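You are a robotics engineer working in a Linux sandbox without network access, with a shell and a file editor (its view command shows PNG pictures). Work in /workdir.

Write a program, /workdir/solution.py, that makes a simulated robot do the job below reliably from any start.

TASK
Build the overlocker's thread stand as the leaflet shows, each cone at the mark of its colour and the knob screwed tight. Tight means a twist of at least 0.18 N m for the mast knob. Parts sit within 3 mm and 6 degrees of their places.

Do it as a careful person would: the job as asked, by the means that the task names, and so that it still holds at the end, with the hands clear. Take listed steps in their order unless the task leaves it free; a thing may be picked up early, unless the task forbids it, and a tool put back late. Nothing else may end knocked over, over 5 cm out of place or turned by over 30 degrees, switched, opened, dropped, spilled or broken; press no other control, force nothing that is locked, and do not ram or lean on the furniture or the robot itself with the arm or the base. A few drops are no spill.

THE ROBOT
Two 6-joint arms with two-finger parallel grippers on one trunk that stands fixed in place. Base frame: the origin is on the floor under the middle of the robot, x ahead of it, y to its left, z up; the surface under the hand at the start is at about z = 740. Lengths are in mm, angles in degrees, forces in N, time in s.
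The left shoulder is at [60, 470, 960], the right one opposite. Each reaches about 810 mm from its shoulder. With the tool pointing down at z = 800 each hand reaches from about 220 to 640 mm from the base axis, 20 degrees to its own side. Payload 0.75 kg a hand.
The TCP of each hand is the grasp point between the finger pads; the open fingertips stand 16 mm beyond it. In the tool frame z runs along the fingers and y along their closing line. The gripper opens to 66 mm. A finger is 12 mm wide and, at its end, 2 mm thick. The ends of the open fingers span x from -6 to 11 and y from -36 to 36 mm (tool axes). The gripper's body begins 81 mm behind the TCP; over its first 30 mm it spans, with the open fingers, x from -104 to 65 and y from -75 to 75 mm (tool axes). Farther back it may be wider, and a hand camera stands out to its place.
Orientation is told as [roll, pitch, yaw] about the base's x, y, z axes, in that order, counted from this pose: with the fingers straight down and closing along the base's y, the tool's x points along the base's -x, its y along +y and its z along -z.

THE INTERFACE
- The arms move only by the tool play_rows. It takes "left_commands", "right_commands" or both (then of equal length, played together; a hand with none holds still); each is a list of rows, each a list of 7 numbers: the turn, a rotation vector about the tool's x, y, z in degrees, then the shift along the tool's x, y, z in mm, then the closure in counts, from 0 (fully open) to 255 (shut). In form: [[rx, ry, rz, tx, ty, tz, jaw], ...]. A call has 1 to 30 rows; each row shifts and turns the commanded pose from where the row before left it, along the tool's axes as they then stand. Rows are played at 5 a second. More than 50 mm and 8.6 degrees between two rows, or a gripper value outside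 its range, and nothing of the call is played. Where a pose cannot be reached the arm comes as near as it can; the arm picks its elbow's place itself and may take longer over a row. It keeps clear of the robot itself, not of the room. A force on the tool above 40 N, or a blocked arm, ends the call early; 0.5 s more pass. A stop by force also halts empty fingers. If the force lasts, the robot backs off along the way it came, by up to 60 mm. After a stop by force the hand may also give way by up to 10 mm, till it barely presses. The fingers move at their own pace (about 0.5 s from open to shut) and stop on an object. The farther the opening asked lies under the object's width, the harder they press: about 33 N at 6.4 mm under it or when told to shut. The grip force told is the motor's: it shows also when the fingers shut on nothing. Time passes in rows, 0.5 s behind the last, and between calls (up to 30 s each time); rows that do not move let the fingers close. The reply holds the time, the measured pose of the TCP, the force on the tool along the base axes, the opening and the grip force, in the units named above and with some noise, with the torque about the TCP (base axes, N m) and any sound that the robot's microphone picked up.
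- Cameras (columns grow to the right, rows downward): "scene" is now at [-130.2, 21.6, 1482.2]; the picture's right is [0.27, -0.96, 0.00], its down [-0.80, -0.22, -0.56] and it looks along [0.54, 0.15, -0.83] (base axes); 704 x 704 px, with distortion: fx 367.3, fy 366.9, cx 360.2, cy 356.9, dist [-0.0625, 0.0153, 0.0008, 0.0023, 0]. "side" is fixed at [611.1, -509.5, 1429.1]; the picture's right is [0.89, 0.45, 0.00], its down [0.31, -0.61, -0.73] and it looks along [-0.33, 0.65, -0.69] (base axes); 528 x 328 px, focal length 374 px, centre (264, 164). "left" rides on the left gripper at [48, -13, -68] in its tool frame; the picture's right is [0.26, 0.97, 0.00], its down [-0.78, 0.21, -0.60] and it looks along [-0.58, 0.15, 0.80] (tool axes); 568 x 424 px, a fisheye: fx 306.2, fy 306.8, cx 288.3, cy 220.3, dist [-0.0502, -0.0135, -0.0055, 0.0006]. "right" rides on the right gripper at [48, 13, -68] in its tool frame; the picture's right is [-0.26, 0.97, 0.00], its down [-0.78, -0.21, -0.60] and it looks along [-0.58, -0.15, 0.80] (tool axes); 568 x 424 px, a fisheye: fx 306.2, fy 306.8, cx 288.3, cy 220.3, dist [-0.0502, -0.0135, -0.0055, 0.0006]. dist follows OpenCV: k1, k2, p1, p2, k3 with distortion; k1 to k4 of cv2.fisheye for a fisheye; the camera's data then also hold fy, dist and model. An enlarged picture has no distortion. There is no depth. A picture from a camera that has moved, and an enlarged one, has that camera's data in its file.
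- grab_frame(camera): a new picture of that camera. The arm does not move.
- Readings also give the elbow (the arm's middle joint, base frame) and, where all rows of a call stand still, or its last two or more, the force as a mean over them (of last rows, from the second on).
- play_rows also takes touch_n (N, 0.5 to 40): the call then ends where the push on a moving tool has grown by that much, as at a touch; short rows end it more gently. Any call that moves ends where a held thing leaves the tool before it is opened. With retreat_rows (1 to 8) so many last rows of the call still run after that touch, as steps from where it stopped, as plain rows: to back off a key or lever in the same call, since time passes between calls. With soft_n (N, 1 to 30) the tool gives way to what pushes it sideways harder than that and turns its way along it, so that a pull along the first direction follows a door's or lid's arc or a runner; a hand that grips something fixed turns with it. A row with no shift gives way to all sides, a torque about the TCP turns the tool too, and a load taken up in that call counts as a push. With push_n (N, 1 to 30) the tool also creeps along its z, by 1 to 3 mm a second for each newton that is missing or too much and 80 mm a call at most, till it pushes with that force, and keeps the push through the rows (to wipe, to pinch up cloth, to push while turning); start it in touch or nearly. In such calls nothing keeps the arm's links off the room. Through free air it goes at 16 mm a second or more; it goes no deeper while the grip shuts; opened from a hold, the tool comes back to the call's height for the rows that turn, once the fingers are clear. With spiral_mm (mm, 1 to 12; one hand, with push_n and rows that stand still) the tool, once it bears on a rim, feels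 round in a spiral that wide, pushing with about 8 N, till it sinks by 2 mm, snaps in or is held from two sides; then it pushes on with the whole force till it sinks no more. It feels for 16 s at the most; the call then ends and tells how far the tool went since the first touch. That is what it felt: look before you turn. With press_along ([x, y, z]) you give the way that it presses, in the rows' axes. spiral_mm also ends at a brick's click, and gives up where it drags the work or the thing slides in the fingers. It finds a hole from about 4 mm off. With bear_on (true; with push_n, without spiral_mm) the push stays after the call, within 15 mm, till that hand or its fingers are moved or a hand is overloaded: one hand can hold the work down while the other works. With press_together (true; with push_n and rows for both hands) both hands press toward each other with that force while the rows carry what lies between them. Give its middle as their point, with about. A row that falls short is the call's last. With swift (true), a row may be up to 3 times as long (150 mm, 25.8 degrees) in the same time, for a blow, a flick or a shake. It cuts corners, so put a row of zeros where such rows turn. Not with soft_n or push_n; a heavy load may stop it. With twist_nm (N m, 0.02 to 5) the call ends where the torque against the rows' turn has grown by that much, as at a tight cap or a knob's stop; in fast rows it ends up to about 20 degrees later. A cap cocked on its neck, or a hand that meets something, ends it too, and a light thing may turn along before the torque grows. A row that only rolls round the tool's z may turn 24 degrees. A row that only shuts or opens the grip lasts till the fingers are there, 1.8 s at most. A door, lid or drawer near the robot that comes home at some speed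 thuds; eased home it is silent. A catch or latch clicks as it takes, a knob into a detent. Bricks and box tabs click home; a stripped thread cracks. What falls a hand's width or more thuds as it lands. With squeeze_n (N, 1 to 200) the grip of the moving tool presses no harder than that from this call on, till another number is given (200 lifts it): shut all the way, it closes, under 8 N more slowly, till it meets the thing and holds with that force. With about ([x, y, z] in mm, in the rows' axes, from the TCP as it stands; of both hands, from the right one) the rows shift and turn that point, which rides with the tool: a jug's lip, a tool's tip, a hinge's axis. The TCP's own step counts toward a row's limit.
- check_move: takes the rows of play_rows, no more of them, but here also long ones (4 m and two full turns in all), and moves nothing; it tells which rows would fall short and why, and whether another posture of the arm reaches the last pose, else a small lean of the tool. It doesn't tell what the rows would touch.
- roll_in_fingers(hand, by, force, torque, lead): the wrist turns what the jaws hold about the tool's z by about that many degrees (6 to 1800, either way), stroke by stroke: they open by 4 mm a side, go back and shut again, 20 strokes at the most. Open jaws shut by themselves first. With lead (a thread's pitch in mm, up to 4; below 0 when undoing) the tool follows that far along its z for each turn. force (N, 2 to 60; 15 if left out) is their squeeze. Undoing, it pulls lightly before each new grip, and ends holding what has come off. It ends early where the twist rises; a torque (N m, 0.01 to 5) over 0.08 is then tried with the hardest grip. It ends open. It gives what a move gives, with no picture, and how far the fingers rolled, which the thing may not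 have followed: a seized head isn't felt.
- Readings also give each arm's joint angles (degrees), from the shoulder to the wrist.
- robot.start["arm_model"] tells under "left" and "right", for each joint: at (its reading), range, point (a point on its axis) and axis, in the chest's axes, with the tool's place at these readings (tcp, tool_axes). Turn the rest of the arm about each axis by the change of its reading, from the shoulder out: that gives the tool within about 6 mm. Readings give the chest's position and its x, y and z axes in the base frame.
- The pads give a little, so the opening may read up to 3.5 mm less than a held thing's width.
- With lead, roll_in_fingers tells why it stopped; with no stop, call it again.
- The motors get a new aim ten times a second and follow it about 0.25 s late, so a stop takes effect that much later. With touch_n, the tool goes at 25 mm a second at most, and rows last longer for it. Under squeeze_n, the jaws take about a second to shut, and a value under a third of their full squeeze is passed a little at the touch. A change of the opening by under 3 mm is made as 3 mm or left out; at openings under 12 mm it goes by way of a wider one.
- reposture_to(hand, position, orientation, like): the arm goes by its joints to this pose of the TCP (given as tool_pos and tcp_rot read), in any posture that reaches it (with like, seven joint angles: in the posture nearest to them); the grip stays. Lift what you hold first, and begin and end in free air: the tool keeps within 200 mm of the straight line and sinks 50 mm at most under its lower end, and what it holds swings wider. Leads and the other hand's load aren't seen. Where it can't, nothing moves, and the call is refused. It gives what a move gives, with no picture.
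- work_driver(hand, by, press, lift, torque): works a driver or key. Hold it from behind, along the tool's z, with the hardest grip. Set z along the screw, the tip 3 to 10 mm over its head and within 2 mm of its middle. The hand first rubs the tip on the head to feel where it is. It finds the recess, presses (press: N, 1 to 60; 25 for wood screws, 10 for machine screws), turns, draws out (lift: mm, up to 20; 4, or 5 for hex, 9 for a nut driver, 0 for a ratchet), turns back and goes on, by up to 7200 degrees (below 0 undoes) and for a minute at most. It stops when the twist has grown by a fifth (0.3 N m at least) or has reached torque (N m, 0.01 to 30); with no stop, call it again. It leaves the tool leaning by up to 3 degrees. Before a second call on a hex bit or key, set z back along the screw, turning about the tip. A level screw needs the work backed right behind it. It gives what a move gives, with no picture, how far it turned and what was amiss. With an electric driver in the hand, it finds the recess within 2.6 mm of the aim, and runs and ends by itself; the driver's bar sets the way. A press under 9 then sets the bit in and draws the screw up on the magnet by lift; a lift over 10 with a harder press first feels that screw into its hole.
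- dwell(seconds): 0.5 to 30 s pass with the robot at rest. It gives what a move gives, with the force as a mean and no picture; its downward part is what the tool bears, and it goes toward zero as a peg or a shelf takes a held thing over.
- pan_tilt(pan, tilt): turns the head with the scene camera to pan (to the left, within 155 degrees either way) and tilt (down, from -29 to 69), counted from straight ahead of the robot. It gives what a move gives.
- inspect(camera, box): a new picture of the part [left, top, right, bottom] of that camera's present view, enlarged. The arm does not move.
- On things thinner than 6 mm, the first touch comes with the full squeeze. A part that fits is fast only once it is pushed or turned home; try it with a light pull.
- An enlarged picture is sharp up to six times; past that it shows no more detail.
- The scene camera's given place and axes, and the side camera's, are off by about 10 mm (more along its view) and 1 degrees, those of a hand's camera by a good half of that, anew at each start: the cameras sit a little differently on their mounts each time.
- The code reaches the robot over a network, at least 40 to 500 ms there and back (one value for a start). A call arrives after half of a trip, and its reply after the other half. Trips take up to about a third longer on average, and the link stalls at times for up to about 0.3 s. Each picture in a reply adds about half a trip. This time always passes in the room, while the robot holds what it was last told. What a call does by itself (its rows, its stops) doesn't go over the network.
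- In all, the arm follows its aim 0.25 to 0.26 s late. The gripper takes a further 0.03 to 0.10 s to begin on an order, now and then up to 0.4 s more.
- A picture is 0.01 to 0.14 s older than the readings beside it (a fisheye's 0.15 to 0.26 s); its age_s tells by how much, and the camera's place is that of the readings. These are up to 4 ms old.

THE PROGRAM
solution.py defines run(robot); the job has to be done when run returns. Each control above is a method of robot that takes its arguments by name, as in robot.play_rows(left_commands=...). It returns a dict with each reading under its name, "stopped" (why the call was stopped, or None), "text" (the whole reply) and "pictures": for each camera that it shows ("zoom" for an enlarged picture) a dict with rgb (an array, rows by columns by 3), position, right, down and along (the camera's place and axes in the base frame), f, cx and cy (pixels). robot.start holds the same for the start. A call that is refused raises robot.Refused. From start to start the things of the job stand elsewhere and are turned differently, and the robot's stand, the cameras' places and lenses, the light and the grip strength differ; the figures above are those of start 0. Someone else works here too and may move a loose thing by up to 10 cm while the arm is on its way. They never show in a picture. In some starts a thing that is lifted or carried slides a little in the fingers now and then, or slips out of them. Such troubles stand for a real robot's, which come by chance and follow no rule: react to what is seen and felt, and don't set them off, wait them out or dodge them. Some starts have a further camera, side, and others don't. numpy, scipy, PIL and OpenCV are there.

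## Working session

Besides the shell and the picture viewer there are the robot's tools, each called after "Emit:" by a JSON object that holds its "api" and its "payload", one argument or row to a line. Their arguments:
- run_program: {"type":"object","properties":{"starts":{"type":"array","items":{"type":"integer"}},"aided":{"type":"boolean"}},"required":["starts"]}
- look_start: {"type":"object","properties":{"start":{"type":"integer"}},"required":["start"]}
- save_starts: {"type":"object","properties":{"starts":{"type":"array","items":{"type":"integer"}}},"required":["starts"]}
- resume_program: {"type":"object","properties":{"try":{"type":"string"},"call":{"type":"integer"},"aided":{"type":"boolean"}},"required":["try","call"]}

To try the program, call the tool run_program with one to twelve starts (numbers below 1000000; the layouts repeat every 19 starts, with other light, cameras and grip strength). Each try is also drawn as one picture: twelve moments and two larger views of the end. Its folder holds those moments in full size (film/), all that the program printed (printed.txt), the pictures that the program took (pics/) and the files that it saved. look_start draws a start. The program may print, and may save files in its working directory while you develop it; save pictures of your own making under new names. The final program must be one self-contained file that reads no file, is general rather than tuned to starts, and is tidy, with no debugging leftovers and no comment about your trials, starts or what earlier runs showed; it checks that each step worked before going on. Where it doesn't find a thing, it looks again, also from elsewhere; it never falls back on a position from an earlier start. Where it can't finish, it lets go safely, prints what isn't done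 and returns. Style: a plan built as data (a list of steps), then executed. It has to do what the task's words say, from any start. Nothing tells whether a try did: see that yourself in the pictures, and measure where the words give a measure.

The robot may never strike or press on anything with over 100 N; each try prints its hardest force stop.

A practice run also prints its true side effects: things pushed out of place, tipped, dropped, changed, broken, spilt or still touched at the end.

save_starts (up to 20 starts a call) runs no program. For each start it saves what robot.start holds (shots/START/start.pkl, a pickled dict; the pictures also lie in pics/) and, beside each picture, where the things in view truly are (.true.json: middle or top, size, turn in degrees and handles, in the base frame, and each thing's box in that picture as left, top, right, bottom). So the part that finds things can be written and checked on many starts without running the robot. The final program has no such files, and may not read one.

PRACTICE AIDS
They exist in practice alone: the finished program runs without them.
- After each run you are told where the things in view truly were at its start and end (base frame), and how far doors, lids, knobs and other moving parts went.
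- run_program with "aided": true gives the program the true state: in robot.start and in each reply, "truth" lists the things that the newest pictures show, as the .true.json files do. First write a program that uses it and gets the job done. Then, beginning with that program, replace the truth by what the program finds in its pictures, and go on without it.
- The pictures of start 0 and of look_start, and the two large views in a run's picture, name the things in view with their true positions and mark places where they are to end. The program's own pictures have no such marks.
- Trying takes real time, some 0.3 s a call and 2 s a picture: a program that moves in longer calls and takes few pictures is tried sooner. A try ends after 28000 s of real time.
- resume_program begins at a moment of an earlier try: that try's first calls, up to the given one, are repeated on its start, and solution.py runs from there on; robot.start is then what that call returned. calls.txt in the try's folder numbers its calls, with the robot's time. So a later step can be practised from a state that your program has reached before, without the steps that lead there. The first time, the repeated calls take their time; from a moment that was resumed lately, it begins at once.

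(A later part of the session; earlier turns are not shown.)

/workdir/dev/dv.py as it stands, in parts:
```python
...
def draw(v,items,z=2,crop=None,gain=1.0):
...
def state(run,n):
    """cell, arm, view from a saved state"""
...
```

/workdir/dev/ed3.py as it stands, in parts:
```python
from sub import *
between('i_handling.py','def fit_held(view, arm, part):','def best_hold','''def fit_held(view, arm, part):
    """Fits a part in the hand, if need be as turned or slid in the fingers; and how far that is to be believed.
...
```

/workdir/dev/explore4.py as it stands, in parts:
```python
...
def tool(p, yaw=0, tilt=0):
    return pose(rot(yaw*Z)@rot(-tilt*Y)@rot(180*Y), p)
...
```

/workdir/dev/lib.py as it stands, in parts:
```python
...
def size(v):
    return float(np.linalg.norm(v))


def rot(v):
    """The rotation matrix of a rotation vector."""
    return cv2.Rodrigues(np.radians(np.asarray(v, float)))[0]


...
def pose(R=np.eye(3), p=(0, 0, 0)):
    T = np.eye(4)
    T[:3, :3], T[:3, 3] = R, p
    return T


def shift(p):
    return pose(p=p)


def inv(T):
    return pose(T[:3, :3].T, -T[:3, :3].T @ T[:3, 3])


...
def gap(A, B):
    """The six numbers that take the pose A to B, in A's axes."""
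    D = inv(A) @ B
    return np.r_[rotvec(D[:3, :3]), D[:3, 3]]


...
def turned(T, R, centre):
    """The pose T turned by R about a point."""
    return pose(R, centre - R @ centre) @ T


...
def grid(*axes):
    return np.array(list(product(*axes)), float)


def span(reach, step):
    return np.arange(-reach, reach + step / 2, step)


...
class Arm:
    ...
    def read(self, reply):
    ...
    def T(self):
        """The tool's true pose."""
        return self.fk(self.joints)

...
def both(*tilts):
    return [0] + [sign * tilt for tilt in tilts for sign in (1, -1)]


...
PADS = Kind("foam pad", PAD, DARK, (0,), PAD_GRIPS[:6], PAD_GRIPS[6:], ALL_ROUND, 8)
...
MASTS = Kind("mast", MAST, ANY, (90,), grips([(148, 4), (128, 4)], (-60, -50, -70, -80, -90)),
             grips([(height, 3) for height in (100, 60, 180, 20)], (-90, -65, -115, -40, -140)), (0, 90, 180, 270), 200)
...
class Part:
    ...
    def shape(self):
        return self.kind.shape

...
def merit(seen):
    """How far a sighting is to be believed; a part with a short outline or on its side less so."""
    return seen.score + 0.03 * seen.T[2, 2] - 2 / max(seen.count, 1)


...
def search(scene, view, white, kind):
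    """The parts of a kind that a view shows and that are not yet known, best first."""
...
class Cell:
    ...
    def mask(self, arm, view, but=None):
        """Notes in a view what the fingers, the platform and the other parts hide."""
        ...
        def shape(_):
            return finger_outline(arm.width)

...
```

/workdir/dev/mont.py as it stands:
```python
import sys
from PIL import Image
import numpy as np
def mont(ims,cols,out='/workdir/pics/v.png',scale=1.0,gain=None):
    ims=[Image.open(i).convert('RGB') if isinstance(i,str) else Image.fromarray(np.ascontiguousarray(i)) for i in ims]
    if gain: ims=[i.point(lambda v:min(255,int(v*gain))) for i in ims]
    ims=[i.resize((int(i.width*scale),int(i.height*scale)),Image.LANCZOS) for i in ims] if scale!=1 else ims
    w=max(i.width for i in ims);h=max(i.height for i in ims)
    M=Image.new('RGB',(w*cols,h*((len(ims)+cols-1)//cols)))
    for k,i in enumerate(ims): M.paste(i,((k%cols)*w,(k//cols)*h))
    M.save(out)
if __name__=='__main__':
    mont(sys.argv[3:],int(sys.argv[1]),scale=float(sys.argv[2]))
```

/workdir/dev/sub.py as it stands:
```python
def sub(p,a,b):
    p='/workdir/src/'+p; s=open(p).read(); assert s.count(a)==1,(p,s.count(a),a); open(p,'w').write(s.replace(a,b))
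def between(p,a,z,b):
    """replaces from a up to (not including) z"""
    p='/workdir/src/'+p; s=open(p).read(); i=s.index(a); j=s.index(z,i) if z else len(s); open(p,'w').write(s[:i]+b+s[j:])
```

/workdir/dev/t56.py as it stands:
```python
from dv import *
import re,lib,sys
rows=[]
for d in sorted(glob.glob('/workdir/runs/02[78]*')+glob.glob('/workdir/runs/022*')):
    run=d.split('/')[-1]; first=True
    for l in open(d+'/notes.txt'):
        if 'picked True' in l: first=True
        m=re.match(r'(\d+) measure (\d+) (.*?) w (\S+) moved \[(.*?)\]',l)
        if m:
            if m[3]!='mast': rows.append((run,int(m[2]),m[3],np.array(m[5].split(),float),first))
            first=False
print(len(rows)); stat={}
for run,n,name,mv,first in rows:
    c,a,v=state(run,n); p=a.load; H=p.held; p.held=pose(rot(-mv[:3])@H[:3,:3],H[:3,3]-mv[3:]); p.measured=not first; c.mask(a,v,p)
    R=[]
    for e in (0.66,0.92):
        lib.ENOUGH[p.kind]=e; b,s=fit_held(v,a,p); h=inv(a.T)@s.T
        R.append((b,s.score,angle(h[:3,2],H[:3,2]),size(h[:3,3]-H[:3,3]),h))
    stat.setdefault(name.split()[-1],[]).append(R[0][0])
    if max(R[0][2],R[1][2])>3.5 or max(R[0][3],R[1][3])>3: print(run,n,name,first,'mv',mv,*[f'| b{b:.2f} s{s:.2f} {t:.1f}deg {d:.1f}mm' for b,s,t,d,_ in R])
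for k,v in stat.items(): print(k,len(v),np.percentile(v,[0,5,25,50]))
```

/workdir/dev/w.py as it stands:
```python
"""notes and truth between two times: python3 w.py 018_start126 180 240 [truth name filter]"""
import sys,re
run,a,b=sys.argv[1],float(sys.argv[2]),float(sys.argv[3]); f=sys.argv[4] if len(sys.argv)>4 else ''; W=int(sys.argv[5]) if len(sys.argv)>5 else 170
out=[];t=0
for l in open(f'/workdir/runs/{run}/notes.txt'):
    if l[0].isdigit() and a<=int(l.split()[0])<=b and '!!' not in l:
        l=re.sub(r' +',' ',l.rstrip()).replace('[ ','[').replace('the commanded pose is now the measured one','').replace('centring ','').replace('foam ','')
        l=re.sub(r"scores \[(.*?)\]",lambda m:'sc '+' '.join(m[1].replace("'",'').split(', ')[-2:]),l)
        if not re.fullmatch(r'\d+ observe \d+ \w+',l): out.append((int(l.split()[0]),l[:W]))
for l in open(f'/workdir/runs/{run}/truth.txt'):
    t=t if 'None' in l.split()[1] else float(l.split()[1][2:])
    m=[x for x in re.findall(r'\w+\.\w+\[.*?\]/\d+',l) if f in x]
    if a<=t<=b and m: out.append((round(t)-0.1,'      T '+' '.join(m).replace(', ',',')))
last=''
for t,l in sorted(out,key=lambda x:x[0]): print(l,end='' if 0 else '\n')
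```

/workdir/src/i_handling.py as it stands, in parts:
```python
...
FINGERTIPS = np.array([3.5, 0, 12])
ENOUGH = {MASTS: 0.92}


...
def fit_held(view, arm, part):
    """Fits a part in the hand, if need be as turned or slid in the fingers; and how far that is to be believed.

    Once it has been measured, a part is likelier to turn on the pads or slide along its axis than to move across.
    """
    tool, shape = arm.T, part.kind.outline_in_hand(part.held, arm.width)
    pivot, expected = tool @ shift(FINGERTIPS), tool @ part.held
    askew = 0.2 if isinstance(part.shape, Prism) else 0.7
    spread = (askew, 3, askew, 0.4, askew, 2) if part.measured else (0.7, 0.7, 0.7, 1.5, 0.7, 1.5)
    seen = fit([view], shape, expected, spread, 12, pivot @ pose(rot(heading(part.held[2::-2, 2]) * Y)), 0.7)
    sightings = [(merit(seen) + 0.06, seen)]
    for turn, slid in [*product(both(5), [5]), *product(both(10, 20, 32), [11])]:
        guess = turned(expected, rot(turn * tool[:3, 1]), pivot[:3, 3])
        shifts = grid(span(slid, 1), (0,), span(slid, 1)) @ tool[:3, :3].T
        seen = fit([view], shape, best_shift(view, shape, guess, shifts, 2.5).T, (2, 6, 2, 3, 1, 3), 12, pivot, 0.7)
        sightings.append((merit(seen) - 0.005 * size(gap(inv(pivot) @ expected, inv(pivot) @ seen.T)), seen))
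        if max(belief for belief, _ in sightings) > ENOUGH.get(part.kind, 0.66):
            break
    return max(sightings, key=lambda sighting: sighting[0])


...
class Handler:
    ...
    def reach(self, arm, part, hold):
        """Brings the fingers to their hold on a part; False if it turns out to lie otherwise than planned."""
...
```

```bash
cd /workdir/dev; python3 w.py 028_start184 570 660 cone 190; R=../runs/028_start184/ov; ls $R | grep "^07[5-9]\|^08[0-2]\|^09[01]" | grep jpg; python3 mont.py 2 1.2 $R/077_target.jpg $R/078_held.jpg $R/079_held.jpg $R/090_held.jpg
```

```text
571 sight 76 insert 0.85/100 [-0. -0.5 -0. 0. 0.1 0.9]
571 confirm True insert
571 STEP 8 call 395
571 PLAN yellow cone 123.00 left from [38. 215. 37.] tilt 0 [3. 2. 75.] 64 None
576 observe 77 left target [0.1 -0.2 -0.2 1.6 0.1 2. ]
579 slide 20 by 59 err [1.8 1.8 0.1] q [0 4 -8 -7 6 5] F [2 0 6]
580 slide 30 by 5 err [0.9 0.8 1.9] q [-1 0 -4 1 5 -1] F [8 0 0]
581 slide 30 by 2 err [0.6 -0.3 -0.5] q [1 0 1 -1 -3 2] F [0 0 -1]
582 slide 5 by 10 err [0.2 -0.1 -0.5] q [1 2 -3 -1 3 2] F [0 0 6]
      T ove.cone[496,520,802]/0
584 picked True yellow cone w 45.20 grip 29.20
586 slide 12 by 35 err [0.2 0.6 0.7] q [-1 0 -1 1 1 -1] F [-2 0 -9]
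      T ove.cone[456,430,864]/0
      T ove.cone[456,430,863]/0
589 measure 78 yellow cone w 33.10 moved [0.9 0.2 0. -2. -2.2 0.9] sc 0.43/106 0.43/97 stand 0.98/203 [-0.3 -0.1 -0.1] at [1.8 122.8 82.9]
      T ove.cone[453,431,857]/1
591 slide 6 by 6 err [-0.6 0.7 -0.4] q [-2 0 1 3 0 -3] F [1 1 6]
      T ove.cone[453,431,853]/1
592 slide 6 by 3 err [-0.4 0.6 -0.5] q [-2 1 0 3 2 -3] F [1 0 5]
      T ove.cone[454,431,842]/1
594 slide 3 by 11 err [-0.1 0.7 0.4] q [-1 -3 3 0 -4 0] F [2 -1 6]
594 PRINT yellow cone: the yellow cone does not show in the hand
      T ove.cone[454,432,842]/1
      T ove.cone[454,433,859]/2
596 slide 12 by 22 err [-0.6 0.8 -4.6] q [-2 4 4 2 -5 -1] F [1 -1 -9]
      T ove.cone[492,521,802]/1
      T ove.cone[492,522,802]/1
599 measure 80 yellow cone w 32.20 moved [0.3 0.8 0. 0.9 -1. 1.3] sc 0.33/110 0.30/115 stand 1.00/19 [0.1 0.1 1.5] at [39.7 216.7 21.2]
      T ove.cone[497,522,803]/5
601 STOP left stopped in row 4 (left hand): the force on the tool passed its limit at 46 N (the readings are from after the stop); 
601 slide 12 by 26 err [7.5 3.8 27.6] q [-4 -30 -11 1 13 -7] F [0 1 3]
      T ove.cone[313,638,804]/7
      T ove.cone[477,518,804]/7
      T ove.cone[396,477,773]/96
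615 STOP left stopped in row 7 (left hand): the held thing left the tool; 
615 TEXT ['heard: thud']
619 observe 83 left yellow cone:found[-61. 172. 8.]/95
625 PLAN yellow cone 123.00 left from [-61. 173. 9.] tilt 55 [-9. 0. 56.] 66 None
632 observe 85 left target [0.1 1.7 0. -2.5 -0.1 -0.5]
634 slide 20 by 54 err [-0.8 0.9 -0.2] q [-1 0 1 0 0 1] F [-7 1 7]
635 slide 30 by 4 err [0.3 -0.2 0.6] q [0 -1 -1 3 -1 -2] F [-6 2 7]
637 slide 5 by 10 err [-0. -0.3 -0.6] q [1 2 0 0 0 3] F [-8 1 8]
      T ove.cone[396,478,773]/96
638 picked True yellow cone w 48.70 grip 29.10
      T ove.cone[397,546,801]/0 ove.cone[396,478,807]/97
640 slide 12 by 35 err [0.5 0.1 -1.4] q [0 4 -1 -7 2 0] F [4 -3 -12]
      T ove.cone[456,428,900]/0
      T ove.cone[455,429,899]/0
647 measure 86 yellow cone w 48.70 moved [0.3 -0.3 0.3 -0.3 0.1 -0.6] sc 0.97/101 0.87/154 stand 0.87/154 [1.3 0.4 0.9] at [-1.7 124.4 83.9]
      T ove.cone[459,428,893]/0
649 slide 6 by 7 err [0.7 -0.1 0.6] q [2 0 -4 -3 2 -1] F [-9 -2 2]
      T ove.cone[458,429,889]/0
650 slide 6 by 4 err [-0.5 0.8 -0.9] q [-1 2 -1 -2 2 -1] F [2 0 3]
      T ove.cone[458,428,888]/0
651 slide 30 by 1 err [-0.3 0. 0.1] q [0 0 0 0 1 2] F [13 4 -5]
      T ove.cone[457,428,877]/0
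652 slide 3 by 11 err [-0.9 0.3 -0.6] q [0 -1 2 -1 -1 -1] F [1 1 5]
652 measure 87 yellow cone w 48.70 moved [0. -0. 0. -0.1 0. 0.1] sc 0.95/101 0.87/155 stand 0.87/155 [1.1 0.4 0.5] at [0.2 123.1 61.9]
      T ove.cone[457,428,831]/0
654 slide 12 by 45 err [-1.3 -0.2 -1. ] q [0 -2 5 0 -4 -1] F [-11 -2 5]
      T ove.cone[459,428,824]/0
656 slide 4 by 9 err [0.9 0.2 1.5] q [0 -1 -1 0 1 2] F [-18 -2 7]
658 slide 8 by 20 err [0.7 -0.8 0.1] q [1 0 -1 0 -1 0] F [-16 -5 3]
660 sight 88 yellow cone 0.98/136 [-0.1 0. 0. 0.9 -0.3 -0.5]
660 confirm True yellow cone
660 STEP 9 call 458
660 PLAN green cone 48.00 left from [-85. 478. -4.] tilt 100 [-8. 0. 56.] 65 [0.2 -1. -0.1 -145.3 536.1 7. ]
075_held.jpg
076_placed.jpg
077_target.jpg
078_held.jpg
080_held.jpg
090_held.jpg
091_target.jpgTraceback (most recent call last):
  File "/workdir/dev/mont.py", line 13, in <module>
    mont(sys.argv[3:],int(sys.argv[1]),scale=float(sys.argv[2]))
    ~~~~^^^^^^^^^^^^^^^^^^^^^^^^^^^^^^^^^^^^^^^^^^^^^^^^^^^^^^^^
  File "/workdir/dev/mont.py", line 5, in mont
    ims=[Image.open(i).convert('RGB') if isinstance(i,str) else Image.fromarray(np.ascontiguousarray(i)) for i in ims]
         ~~~~~~~~~~^^^
    fp = builtins.open(filename, "rb")
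FileNotFoundError: [Errno 2] No such file or directory: '../runs/028_start184/ov/079_held.jpg'
```

View /workdir/pics/v.png

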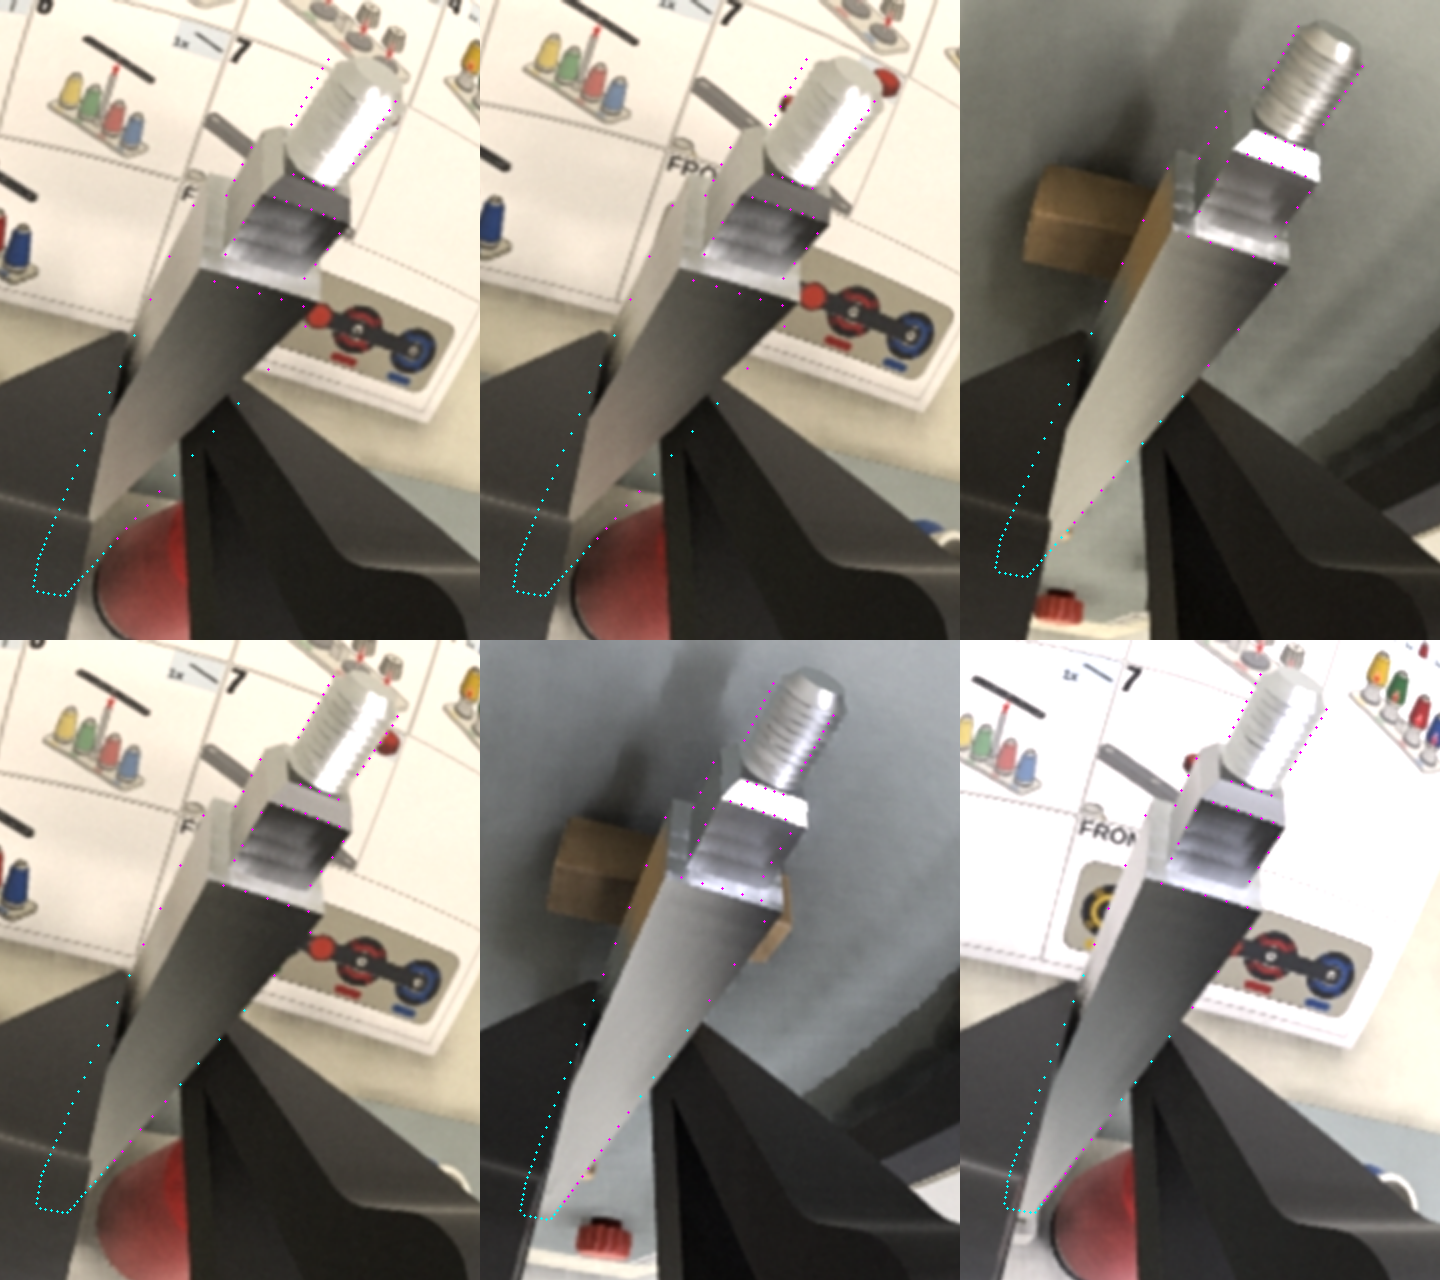

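```bash
cd /workdir/dev; cat > ed4.py <<'EOF'
from sub import *
sub('i_handling.py','''    for turn, slid in [*product(both(5), [5]), *product(both(10, 20, 32), [11])]:
        guess = turned(expected, rot(turn * tool[:3, 1]), pivot[:3, 3])
        shifts = grid(span(slid, 1), (0,), span(slid, 1)) @ tool[:3, :3].T
''','''    for turn, sunk, reach in SLIPS:
        guess = shift(-sunk * Z) @ turned(expected, rot(turn * tool[:3, 1]), pivot[:3, 3])
        shifts = grid(span(reach, 1), (0,), span(reach, 1)) @ tool[:3, :3].T
''')
sub('i_handling.py','''ENOUGH = {MASTS: 0.92}
''','''
# How a part may have moved in the fingers: turned by an angle, sunk by a length, and shifted within a reach.
SLIPS = [*product(both(5), [0], [5]), *product(both(10, 20, 32), [0], [11]), *product([0], (20, 38), [11])]
''')
sub('i_handling.py','ENOUGH.get(part.kind, 0.66)','{PADS: 0.66, MASTS: 0.92}.get(part.kind, 0.8)')
sub('i_handling.py','''        sightings.append((merit(seen) - 0.005 * size(gap(inv(pivot) @ expected, inv(pivot) @ seen.T)), seen))
''','''        sightings.append((merit(seen) - 0.005 * size(gap(inv(pivot) @ expected, inv(pivot) @ seen.T)), seen))
''')
EOF
python3 ed4.py; python3 build.py; cat > t57.py <<'EOF'
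from dv import *
import re
ims=[]
for run,n,first in [('028_start184',78,1),('028_start184',80,0),('028_start184',90,1)]:
    l=[l for l in open(f'/workdir/runs/{run}/notes.txt') if f' measure {n} ' in l][0]; mv=np.array(re.search(r'moved \[(.*?)\]',l)[1].split(),float)
    c,a,v=state(run,n); p=a.load; H=p.held; p.held=pose(rot(-mv[:3])@H[:3,:3],H[:3,3]-mv[3:]); p.measured=not first; c.mask(a,v,p)
    b,s=fit_held(v,a,p); print(n,b,s.score,s.count,gap(a.T@p.held,s.T),s.T[:3,3]+52.5*s.T[:3,2]); ims.append(draw(v,[(p.shape.outline,s.T)],1))
mont(ims,3,scale=0.85)
EOF
python3 t57.py; python3 w.py 028_start184 660 700 cone 150 | grep "T \|measure"
```

```text
78 0.7730825111516504 0.9365079365079365 126 [  0.06  -0.31  -0.1   -1.15  -0.32 -35.49] [449.81 435.11 864.21]
80 0.8121748291152522 0.9763779527559056 127 [ -1.07   0.01  -0.4   -4.42  -2.1  -35.33] [486.24 527.14 803.08]
90 0.7811367084261684 0.8295454545454546 88 [ 0.58 -1.7  -0.28 -1.72  1.2  -3.73] [317.29 798.12 801.01]
      T ove.cone[376,777,764]/96
      T ove.cone[377,777,798]/97
      T ove.cone[326,795,801]/96
      T ove.cone[326,794,801]/96
681 measure 90 green cone w 46.10 moved [0.1 -0.1 0.3 -0.8 1.3 -2.1] sc 0.61/99 0.92/37 stand 0.92/37 [0.2 -0.1 1.3] at [-139.9 537.2 42.3]
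      T ove.cone[325,796,774]/96
      T ove.cone[324,796,765]/96
      T ove.cone[324,796,764]/96
```

View /workdir/pics/v.png

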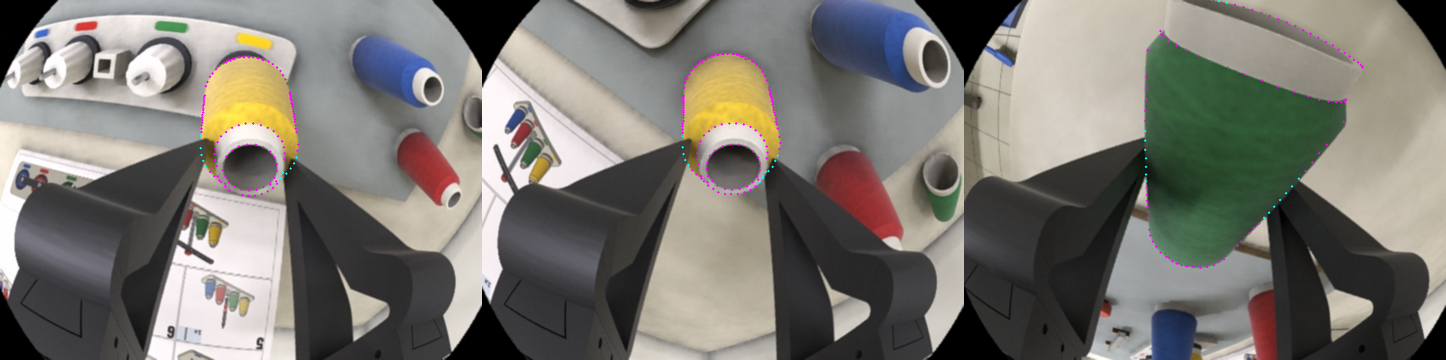

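```bash
cd /workdir/dev; python3 w.py 028_start180 1085 1150 knob 170; grep -n "force on the tool passed" -B2 -A1 ../runs/028_start180/texts.txt | cut -c1-420; sed -i 's/for e in (0.66,0.92):/for e in (0,):/; s/lib.ENOUGH\[p.kind\]=e; //; s/max(R\[0\]\[2\],R\[1\]\[2\])>3.5 or max(R\[0\]\[3\],R\[1\]\[3\])>3/R[0][2]>3.5+4*("pad" in name) or R[0][3]>2/' t56.py; python3 t56.py
```

```text
      T mas.knob[507,155,977]/0
1086 roll 160.00 15 q5 -159.21 Tz 0.06
1087 sight 129 knob 0.89/35 [-0.3 -0.3 -0. 0.4 -0.4 -1.5]
1092 slide 30 by 5 err [-0.4 0.8 -3.5] q [-1 -2 10 1 -6 -1] F [3 -2 3]
1094 slide 30 by 4 err [-0.1 0.2 6.1] q [-1 -2 -8 1 6 -1] F [1 1 4]
1094 slide 30 by 6 err [-0.3 0.3 -2.7] q [-1 -1 7 1 -5 -1] F [10 -7 7]
      T mas.knob[508,155,977]/0
1096 picked True knob w 29.20 grip 12.30
      T mas.knob[507,155,976]/0
1101 roll 160.00 15 q5 -159.44 Tz 0.04
1103 sight 130 knob 0.95/37 [0.2 -0.6 -0. 0.6 -0.3 -3.5]
1108 slide 30 by 7 err [0.5 -0.1 3.5] q [0 0 -7 -2 4 5] F [-12 8 -3]
1109 slide 30 by 4 err [0.1 -0.8 3.6] q [0 0 -8 1 4 0] F [11 -7 1]
1110 slide 30 by 4 err [0.5 0.4 -1.7] q [0 1 2 -1 -2 -1] F [27 -20 7]
      T mas.knob[508,156,976]/0
1112 picked True knob w 29.10 grip 12.30
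      T mas.knob[507,156,979]/0
1117 STOP left stopped in row 22 (left hand): the torque grew by the amount asked; 
1117 roll 160.00 15 q5 -158.13 Tz 0.12
      T mas.knob[507,155,975]/0
1118 sight 131 knob 0.94/35 [0. -0.6 -0. 0.6 -0.6 -5.1]
1124 slide 30 by 11 err [-1. 0.3 11.7] q [0 -18 11 1 -8 -4] F [-21 14 -9]
      T mas.knob[508,155,975]/0
1125 picked True knob w 27.90 grip 33.30
      T mas.knob[506,156,975]/0
1129 STOP left stopped in row 9 (left hand): the force on the tool passed its limit at 40 N (the readings are from after the stop); 
1129 roll -90.00 2 q5 145.25 Tz 0.08
1130 STOP left stopped in row 3 (left hand): the torque grew by the amount asked; 
1130 roll 160.00 15 q5 138.26 Tz -0.28
1132 sight 132 knob 0.89/38 [-0.1 -0.1 -0. 0.3 -0.5 0.7]
1134 slide 30 by 12 err [-0.1 1.3 10.9] q [-1 -16 9 1 -7 11] F [-20 15 -8]
      T mas.knob[508,156,976]/1
1136 picked True knob w 28.10 grip 33.40
      T mas.knob[507,156,975]/0
1138 STOP left stopped in row 7 (left hand): the torque grew by the amount asked; 
1138 roll -90.00 2 q5 154.95 Tz 0.11
1140 roll -163.25 2 q5 162.56 Tz -0.10
1141 slide 30 by 1 err [0.2 -0.6 0.5] q [0 -3 5 1 -5 -6] F [9 -7 5]
1143 slide 8 by 20 err [-1.2 -0.2 8.8] q [1 -15 11 1 -9 -6] F [-24 16 -12]
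1144 sight 133 guide bar 0.93/74 [-0.1 0.6 -1.9 0.3 -0.4 -0.1]
1146 sight 134 knob 1.00/38 [0.1 0.4 -0. -0.1 0.1 0.1]
1146 confirm True knob
1146 STEP 15 call 677
529-#660 play_rows [] ['time: 1123.5', "left joints allow a turn about the tool's z of: [330.0, -10.0]"]
530-#661 play_rows [('squeeze_n', 200)] ['time: 1125.3', "left joints allow a turn about the tool's z of: [330.0, -10.0]"]
531:#662 play_rows [('twist_nm', 0.3)] ['time: 1129.3', "left joints allow a turn about the tool's z of: [320.0, -30.0]", 'stops so far: 1, the hardest at 40 N', 'stopped in row 9 (left hand): the force on the tool passed its limit at 40 N (the readings are from after the stop); the commanded pose is now the measured one']
532-#663 play_rows [('twist_nm', 0.2)] ['time: 1130.4', "left joints allow a turn about the tool's z of: [310.0, -30.0]", 'stops so far: 1, the hardest at 40 N', 'stopped in row 3 (left hand): the torque grew by the amount asked; the commanded pose is now the measured one']
1269
027_start180 57 foam pad False mv [  0.2 -32.4  -0.4   7.    1.7  -9.2] | b0.56 s0.60 27.9deg 7.6mm
027_start181 97 foam pad False mv [ 0.8  9.8 -4.6 -0.2  0.6  0. ] | b0.83 s0.77 9.7deg 1.0mm
028_start177 40 foam pad True mv [ 0.1 23.2 -0.  -1.3  0.2  3.1] | b0.73 s0.87 1.8deg 2.1mm
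028_start184 78 yellow cone True mv [ 0.9  0.2  0.  -2.  -2.2  0.9] | b0.77 s0.94 0.9deg 34.8mm
028_start184 80 yellow cone False mv [ 0.3  0.8  0.   0.9 -1.   1.3] | b0.81 s0.98 0.7deg 34.3mm
028_start184 90 green cone True mv [ 0.1 -0.1  0.3 -0.8  1.3 -2.1] | b0.78 s0.83 1.6deg 4.2mm
pad 564 [0.42 0.79 0.87 0.9 ]
insert 267 [0.63 0.68 0.73 0.78]
cone 272 [0.68 0.83 0.99 1.03]
bar 86 [0.95 1.   1.02 1.05]
knob 80 [0.69 0.83 0.92 0.95]
```

```bash
cd /workdir/dev; cat > t58.py <<'EOF'
import glob,re,numpy as np
for d in sorted(glob.glob('/workdir/runs/02[2678]*')):
    L=open(d+'/notes.txt').read().split('\n'); on=False; last=None; out=[]; stop=False
    for l in L:
        if ' STEP 14' in l: on=True
        if not on: continue
        m=re.search(r'slide \S+ by \d+ err \[(.*?)\]',l)
        if m: last=np.array(m[1].split(),float)
        if 'STOP' in l: stop=True
        if 'sight' in l and 'knob' in l: last=None
        if 'picked True knob' in l and last is not None: out.append(('*' if stop else '')+f'{last[2]:.0f}/{np.hypot(*last[:2]):.0f}'); stop=False
    print(d[-12:],*out)
EOF
python3 t58.py
```

```text
022_start115 -0/0
022_start116 -0/0
022_start124 0/1
022_start125
022_start126 0/1 -0/1
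022_start129 0/0
022_start130 -0/1 0/0
022_start131 0/1
022_start132 -1/1
022_start136 0/1
022_start139 -1/0
022_start147 0/3
26_start1010 1/1 -1/0 0/1 0/0 *-0/0
026_start174 -1/1 2/1 -0/1 -0/1 0/1 2/1 -1/0 *-1/1
027_start175 -0/0 -0/1 1/0 *4/1
027_start176 1/1 1/1 1/0 -1/1 0/0 *2/1
027_start177
027_start178 0/0 -1/1 0/1 0/1 1/1 *-1/1
027_start179
027_start180 1/0 2/1 1/0 2/1 2/1 -1/1 -0/0 *12/2 *9/4 *2/1
027_start181 0/1 -2/1 -0/1 1/1 1/1 -2/0 -2/1 *2/1
027_start182 0/1 0/1 -0/1 -0/1 2/1 *2/1
027_start183 0/1 -0/1 0/1 1/1 0/1 1/0 *7/6 *0/1 *5/2
027_start184 0/1 1/1 -1/1 0/1 0/0 1/0 *2/1
027_start185 0/0 1/1 -0/0 -0/0 -0/1 -0/1 *5/1
027_start186 -1/1 -1/1 -1/1 1/1 -1/0 *2/1
028_start176 1/1 1/1 -1/0 -0/1 -1/0 *2/0
028_start177 1/1 0/0 1/0 -0/0 0/1 *1/0
028_start179 0/1 -1/0 1/0 1/1 *3/0
028_start180 0/1 1/1 6/0 -2/0 1/0 -3/0 -2/1 *12/1 *11/1
028_start181 -1/1 -0/0 1/1 -1/0 0/1 1/1 -0/0 *12/1
028_start184 0/1 2/0 -0/1 1/1 -0/1 0/1 *2/1
```

```bash
cd /workdir/dev; for r in 028_start176 028_start177 028_start179 028_start181 028_start184 027_start183 027_start185; do echo == $r; awk '/STEP 14/{on=1} on&&/STOP/{s=1} s' ../runs/$r/notes.txt | grep "slide\|STOP\|picked" | sed 's/  */ /g; s/stopped in row//; s/(left hand): the//' | cut -c1-90 | head -9; done
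```

```text
== 028_start176
821 STOP left  14  torque grew by the amount asked; the commanded pose is now the measured
826 slide 30 by 4 err [0.3 0.1 2.4] q [ 0 -4 1 0 -3 4] F [ 9 -7 5]
828 picked True knob w 28.30 grip 32.60
832 STOP left  13  torque grew by the amount asked; the commanded pose is now the measured
835 slide 30 by 1 err [-0.9 1.1 0.8] q [-1 -3 3 1 0 -5] F [-10 6 -3]
836 slide 30 by 2 err [-0.4 0.6 1.9] q [-1 -2 -1 1 3 -5] F [-6 4 -4]
838 slide 8 by 20 err [-0.5 1.2 8.6] q [-1 -9 -3 -1 4 -3] F [ 1 -1 -7]
== 028_start177
1086 STOP left  15  torque grew by the amount asked; the commanded pose is now the measure
1091 slide 30 by 3 err [ 1.1 -0.8 1.6] q [-1 -1 -2 2 -2 4] F [11 -4 2]
1092 slide 30 by 2 err [-0.4 -0.2 0.8] q [ 1 -1 0 -1 1 -1] F [ 4 -1 1]
1094 picked True knob w 29.00 grip 25.00
1095 slide 30 by 2 err [-0.5 -1.2 2.8] q [ 1 -4 0 2 -1 0] F [-11 5 -6]
1101 STOP left  14  torque grew by the amount asked; the commanded pose is now the measure
1105 slide 8 by 20 err [-0.4 0.4 5.7] q [ 0 -9 1 0 -2 0] F [ 1 -1 -7]
== 028_start179
891 STOP left  20  held thing left the tool; the commanded pose is now the measured one
896 slide 30 by 6 err [-0.4 -1.3 3.5] q [ 1 -3 -2 1 1 -1] F [ 7 -3 4]
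897 slide 30 by 4 err [-0.4 -0. 2.7] q [ 0 -4 1 1 -1 -1] F [ 4 -3 4]
899 picked True knob w 28.30 grip 32.70
903 STOP left  11  torque grew by the amount asked; the commanded pose is now the measured
908 slide 8 by 20 err [-1.9 1.3 4.8] q [ 0 -10 5 0 -2 -4] F [-2 1 -8]
== 028_start181
960 STOP left  14  torque grew by the amount asked; the commanded pose is now the measured
966 slide 30 by 4 err [ 0. -1.2 11.9] q [ 0 -11 -4 3 0 5] F [ 18 -19 5]
967 picked True knob w 27.90 grip 32.40
970 STOP left  8  torque grew by the amount asked; the commanded pose is now the measured 
975 slide 8 by 20 err [ 0.6 -0.7 2.2] q [-1 -1 -2 2 -1 0] F [-10 10 -10]
== 028_start184
1213 STOP left  14  torque grew by the amount asked; the commanded pose is now the measure
1218 slide 30 by 6 err [ 2.7 -0.9 5.3] q [ 0 -1 -9 -1 2 5] F [14 -6 0]
1218 slide 30 by 6 err [ 0.9 -0.5 1.8] q [-1 -1 -1 2 -1 3] F [-4 0 2]
1220 picked True knob w 29.00 grip 28.90
1223 STOP left  7  torque grew by the amount asked; the commanded pose is now the measured
1227 slide 8 by 20 err [-0.6 0.2 1.4] q [ 1 -4 3 -1 -3 -7] F [ 1 0 -8]
== 027_start183
1026 STOP left  14  torque grew by the amount asked; the commanded pose is now the measure
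1031 slide 30 by 11 err [ 3.3 -4.8 6.8] q [ 2 2 -16 0 3 7] F [ 14 -11 3]
1033 picked True knob w 27.50 grip 32.20
1036 STOP left  7  torque grew by the amount asked; the commanded pose is now the measured
1038 slide 30 by 1 err [ 2.3 -2. 1.3] q [ 1 7 -12 -3 7 -3] F [-15 12 -10]
1040 slide 30 by 3 err [ 2.4 -2.1 1.4] q [ 1 6 -12 -2 6 -5] F [ 8 -6 -5]
1042 slide 8 by 20 err [ 2.3 -1.9 4.4] q [ 0 2 -11 0 4 -3] F [ 2 0 -7]
1051 slide 30 by 26 err [ 0.7 -1.1 0. ] q [ 0 0 -1 0 -3 0] F [0 0 6]
1053 picked True knob w 29.30 grip 15.20
== 027_start185
1111 STOP left  14  torque grew by the amount asked; the commanded pose is now the measure
1118 slide 30 by 5 err [-0. 0.6 4.8] q [ 0 -7 3 0 -3 4] F [-2 2 -1]
1119 slide 30 by 5 err [-0.1 0.4 4.9] q [ 0 -7 2 1 -2 0] F [0 0 2]
1120 slide 30 by 5 err [0.8 1.1 4.6] q [ 0 -7 3 -3 -3 1] F [-3 3 1]
1122 picked True knob w 28.70 grip 32.90
1126 STOP left  9  torque grew by the amount asked; the commanded pose is now the measured
1130 slide 30 by 1 err [-0.7 0.5 -0.1] q [ 0 -2 4 1 -1 -6] F [ 17 -16 2]
1131 slide 30 by 1 err [-0.8 0.3 0.1] q [ 0 -2 4 0 -2 -6] F [-15 13 0]
1134 slide 8 by 20 err [-0. -0.1 0. ] q [ 0 -1 1 1 -2 -4] F [-15 12 -7]
```

```bash
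cd /workdir/dev; cat >> t47.py <<'EOF'
for r in R:
    if len(r['at'])>1 or not r['ok']: print(r['run'][-3:],r['side'],r['tilt'],r['w'],r['ok'],*[str(a.round(1)).replace('  ',' ') for a in r['at']])
EOF
python3 t47.py 028 | grep -v "^tilt\|^w "; python3 t47.py 027 | grep  "^1" | cut -c1-200; python3 w.py 028_start177 225 265 pad 150
```

```text
side left n 21 first-try 0.62 mean tries 1.6 failed 2 z of success 62.5
side right n 5 first-try 0.6 mean tries 1.4 failed 0 z of success 63.6
left success at [ 0.1  0.2 62.5] [0.3 0.4 1. ]
right success at [-0.   0.2 63.6] [0.4 0.8 1. ]
176 right 30 45.6 1 [ 1.7 0.9 68.4] [-0.2 0. 64.2]
177 left 20 44.8 0 [ 2.7 0.2 68.2]
177 left 30 43.7 1 [ 1.1 1.9 69.9] [-0.1 0. 63.5]
179 left 40 43.8 1 [-1.6 0. 69.2] [-1.4 0.6 69.9] [ 0.3 0. 61.6]
180 left 10 45.6 1 [ 1.9 1.1 68.2] [-0.6 2.6 68.4] [ 2.3 2.3 68.3] [ 0.7 -0.4 66.1] [ 0.5 -0.1 63.7]
181 left 30 44.0 1 [ 1.9 -0.2 69.7] [ 0.1 0.9 64. ]
181 right 40 45.8 1 [ 0.4 2.7 67.4] [-0.2 -0.2 62.2]
184 left 10 46.1 1 [ 0.7 -1.3 68.2] [-0.  0.4 62.3]
184 left 40 43.8 0 [ 3.4 -0.3 69.7] [ 0.1 -0.4 66. ] [ 1.9 1.1 69. ] [ 0.1 -0.2 64.4]
184 left 40 45.8 1 [ 0.3 0.3 65.7] [-0.2 0. 62.1]
175 left 0 41.4 1 [ 0.4 -0.3 66.2] [-6.7 1.3 61.8]
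175 left 0 41.4 1 [-4.3 0.8 65.5] [-4.8 1.7 62.1]
176 right 30 42.2 0 [ 1.8 0.4 68.6] [-0.1 0. 66.4] [ 3.  1.7 68.3] [-0.1 -0.3 66.7] [ 1.8 1.7 68.5] [ 1.3 -0.4 68.5] [-0.3 2.2 69. ] [ 2.2 -1.5 68.8] [ 3.8 1.4 68.6]
176 right 30 42.2 0 [ 1.8 2. 68. ] [ 0.  1.1 66.5] [ 2.3 1.6 67.9] [ 1.1 0. 68. ] [ 0.1 1.4 66.6] [ 1.4 -0.7 68.5] [ 0.6 1.6 67.4] [ 2.  0.7 68.5] [ 4.  2.1 68.5] [ 1.3 3.6 68.4] [-0.7 2.4 68.5] [-0.1
176 right 30 42.2 1 [ 2.3 1.1 68.6] [ 1.8 1. 68.7] [ 2.4 1.7 68.9] [-0.1 -0.4 66.1] [ 0.3 1.1 68.1] [ 2.7 -0.6 69.7] [-0.2 0.3 61.2]
177 left 20 42.0 1 [ 1.7 0.1 69.3] [ 0.1 0.1 61.4]
178 right 30 41.0 1 [-0.1 -1. 68.4] [ 0.2 -0.1 67.4] [ 0.4 -0.7 62.1]
178 right 30 41.8 1 [ 1.5 -1.5 69.1] [ 0.4 -0.8 65. ]
179 left 40 40.9 1 [-1.2 1. 69.3] [-1.1 0.2 69.6] [-0.2 0.5 62.2]
180 left 30 41.5 1 [ 1.7 0.5 70.2] [-0.3 0.9 59.7]
180 right 30 42.2 0 [ 1.1 2.5 68.2]
180 right 30 42.2 0 [ 0.6 1. 66.6] [-0.4 -0.4 66. ]
181 right 40 42.2 0 [ 0.3 1.9 65.6] [ 0.2 1.3 65.7] [ 1.9 2.4 67.4] [-0.5 0.3 66.9] [ 0.3 2. 66.3] [ 0.1 0.9 65.7] [-1.6 2.6 67.4] [ 1.  1.5 67. ] [ 2.2 2.9 67.1] [-0.1 4. 67.2] [-2.7 2.7 67.4] [-1.9 
181 right 40 40.9 1 [ 0.5 1.3 68.3] [ 0.2 0.5 67.8] [ 0.5 0.6 61.8]
181 right 20 41.1 0 [-0.2 2.7 70.2] [ 1.3 2.6 68.5] [ 1.9 4.2 68.7] [ 0.1 0.5 67.1]
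181 right 20 41.4 0 [ 0.2 2.1 70. ] [ 0.9 2.2 69.8] [ 0.2 1.5 68.1] [-0.7 1.3 70. ] [ 1.  3.8 70.3] [ 1.1 0.9 68.7] [ 0.2 3.4 69.9] [ 1.9 1.2 69.6]
181 right 10 42.0 1 [ 0.6 -0.1 67.2] [ 0.8 0. 62.5]
182 left 20 41.8 1 [-0.9 -1.3 68.8] [ 0.2 -0.5 66. ] [ 2.2 -0.5 69.9] [ 0.2 -0.8 63.3]
182 left 10 41.8 1 [ 0.4 -0.2 66.7] [ 0.1 0.4 62.7]
183 left 30 42.5 1 [-1.2 0.5 69.4] [-1.1 0.4 69.3] [ 0.2 0.8 63.3]
183 right 30 42.5 1 [ 1.1 -0.6 65.6] [-0.5 0.1 61.1]
184 left 40 42.0 0 [ 0.  1.8 68.3] [-0.4 1.2 68.1] [ 1.  2.1 65.6] [-0.1 0.7 67.4]
186 right 30 42.3 1 [ 1.1 0.6 69.5] [ 0.2 0.5 68.7] [ 2.6 0.8 70.3] [-0.2 -0.6 67.1] [-0.6 -0.2 61. ]
225 slide 30 by 5 err [-0.2 -0.5 0.6] q [1 0 0 -1 0 3] F [-7 9 4]
227 slide 5 by 11 err [0.3 0.4 0.7] q [-1 -1 0 1 1 1] F [-11 13 5]
      T foa.pad[461,71,753]/0
228 picked True pad w 50.30 grip 5.50
      T foa.pad[461,71,786]/0
230 slide 12 by 35 err [-0.6 -0.3 -2.7] q [0 4 -3 1 1 1] F [5 -7 -6]
      T foa.pad[435,316,907]/12
      T foa.pad[408,354,850]/1
241 measure 31 pad w 44.80 moved [1.5 -4.1 0.8 -1.5 0.8 1.5] sc 0.82/56 0.87/131 stand 0.87/131 [0.3 -0. 0.5] at [1. 50. 81.5]
      T foa.pad[410,354,846]/4
243 slide 6 by 5 err [1.3 0.3 0.4] q [-2 2 -3 3 2 -7] F [-12 0 1]
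      T foa.pad[408,354,842]/4
244 slide 6 by 4 err [-0.5 0.6 -0.3] q [-1 1 0 -1 2 2] F [2 2 6]
      T foa.pad[408,353,840]/3
245 slide 30 by 1 err [-0.5 -0.5 -1.4] q [1 0 3 1 -5 1] F [3 1 5]
      T foa.pad[408,354,843]/4
246 slide 30 by 2 err [0.1 0.5 0.7] q [-1 1 -3 0 5 -3] F [-6 -1 -4]
      T foa.pad[410,353,838]/2
      T foa.pad[410,353,838]/3
248 slide 3 by 12 err [1.5 -0.2 5. ] q [0 -5 -4 -1 7 4] F [-1 4 15]
248 measure 32 pad w 45.10 moved [0.2 -1.2 0.2 0.2 -0.2 -1. ] sc 0.73/56 0.94/127 stand 0.94/127 [0.8 0.1 0.1] at [2.7 48.2 68.2]
      T foa.pad[411,353,852]/4
250 slide 8 by 14 err [0.1 -0.5 0.1] q [1 -1 0 -1 -1 0] F [2 0 -9]
      T foa.pad[412,353,853]/4
251 measure 33 pad w 44.90 moved [0.2 -0.7 0.2 0.3 0.1 -0.8] sc 0.73/56 0.86/132 stand 0.86/132 [0.6 -0.2 0.4] at [4.3 48.6 83.3]
      T foa.pad[409,353,846]/4
253 slide 6 by 7 err [0.2 -0.1 -0.3] q [0 1 -1 -1 0 2] F [1 -1 3]
      T foa.pad[409,354,843]/4
254 slide 6 by 3 err [0.6 0.8 -0.1] q [-1 0 0 0 -1 -4] F [2 -1 6]
      T foa.pad[409,353,843]/4
255 slide 30 by 1 err [0.1 -0. 0.5] q [1 -1 0 -1 -1 2] F [2 1 6]
      T foa.pad[410,353,841]/28
258 slide 3 by 11 err [0.1 -0. -0.1] q [-1 0 0 2 0 1] F [1 0 7]
258 measure 34 pad w 41.90 moved [-0.8 -14.7 -0.5 6.4 -1.1 -15.2] sc 0.37/54 0.44/54 stand 0.93/107 [0.3 -0. 0.8] at [3.6 48.5 78.4]
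      T foa.pad[411,353,846]/30
259 slide 8 by 4 err [-0.3 -0.4 -0.5] q [0 1 0 0 0 1] F [-1 0 -9]
      T foa.pad[411,352,846]/30
      T foa.pad[412,352,846]/30
260 measure 35 pad w 39.30 moved [0. 0.5 -0.1 0.5 -0.3 -0.8] sc 0.46/52 0.46/52 stand 0.90/101 [0.5 0.1 0.6] at [4.7 47.8 83.7]
260 PRINT pad: the pad has turned in the hand
263 slide 12 by 1 err [0. 0.5 -0.9] q [0 1 1 -1 -2 0] F [6 -1 -7]
```

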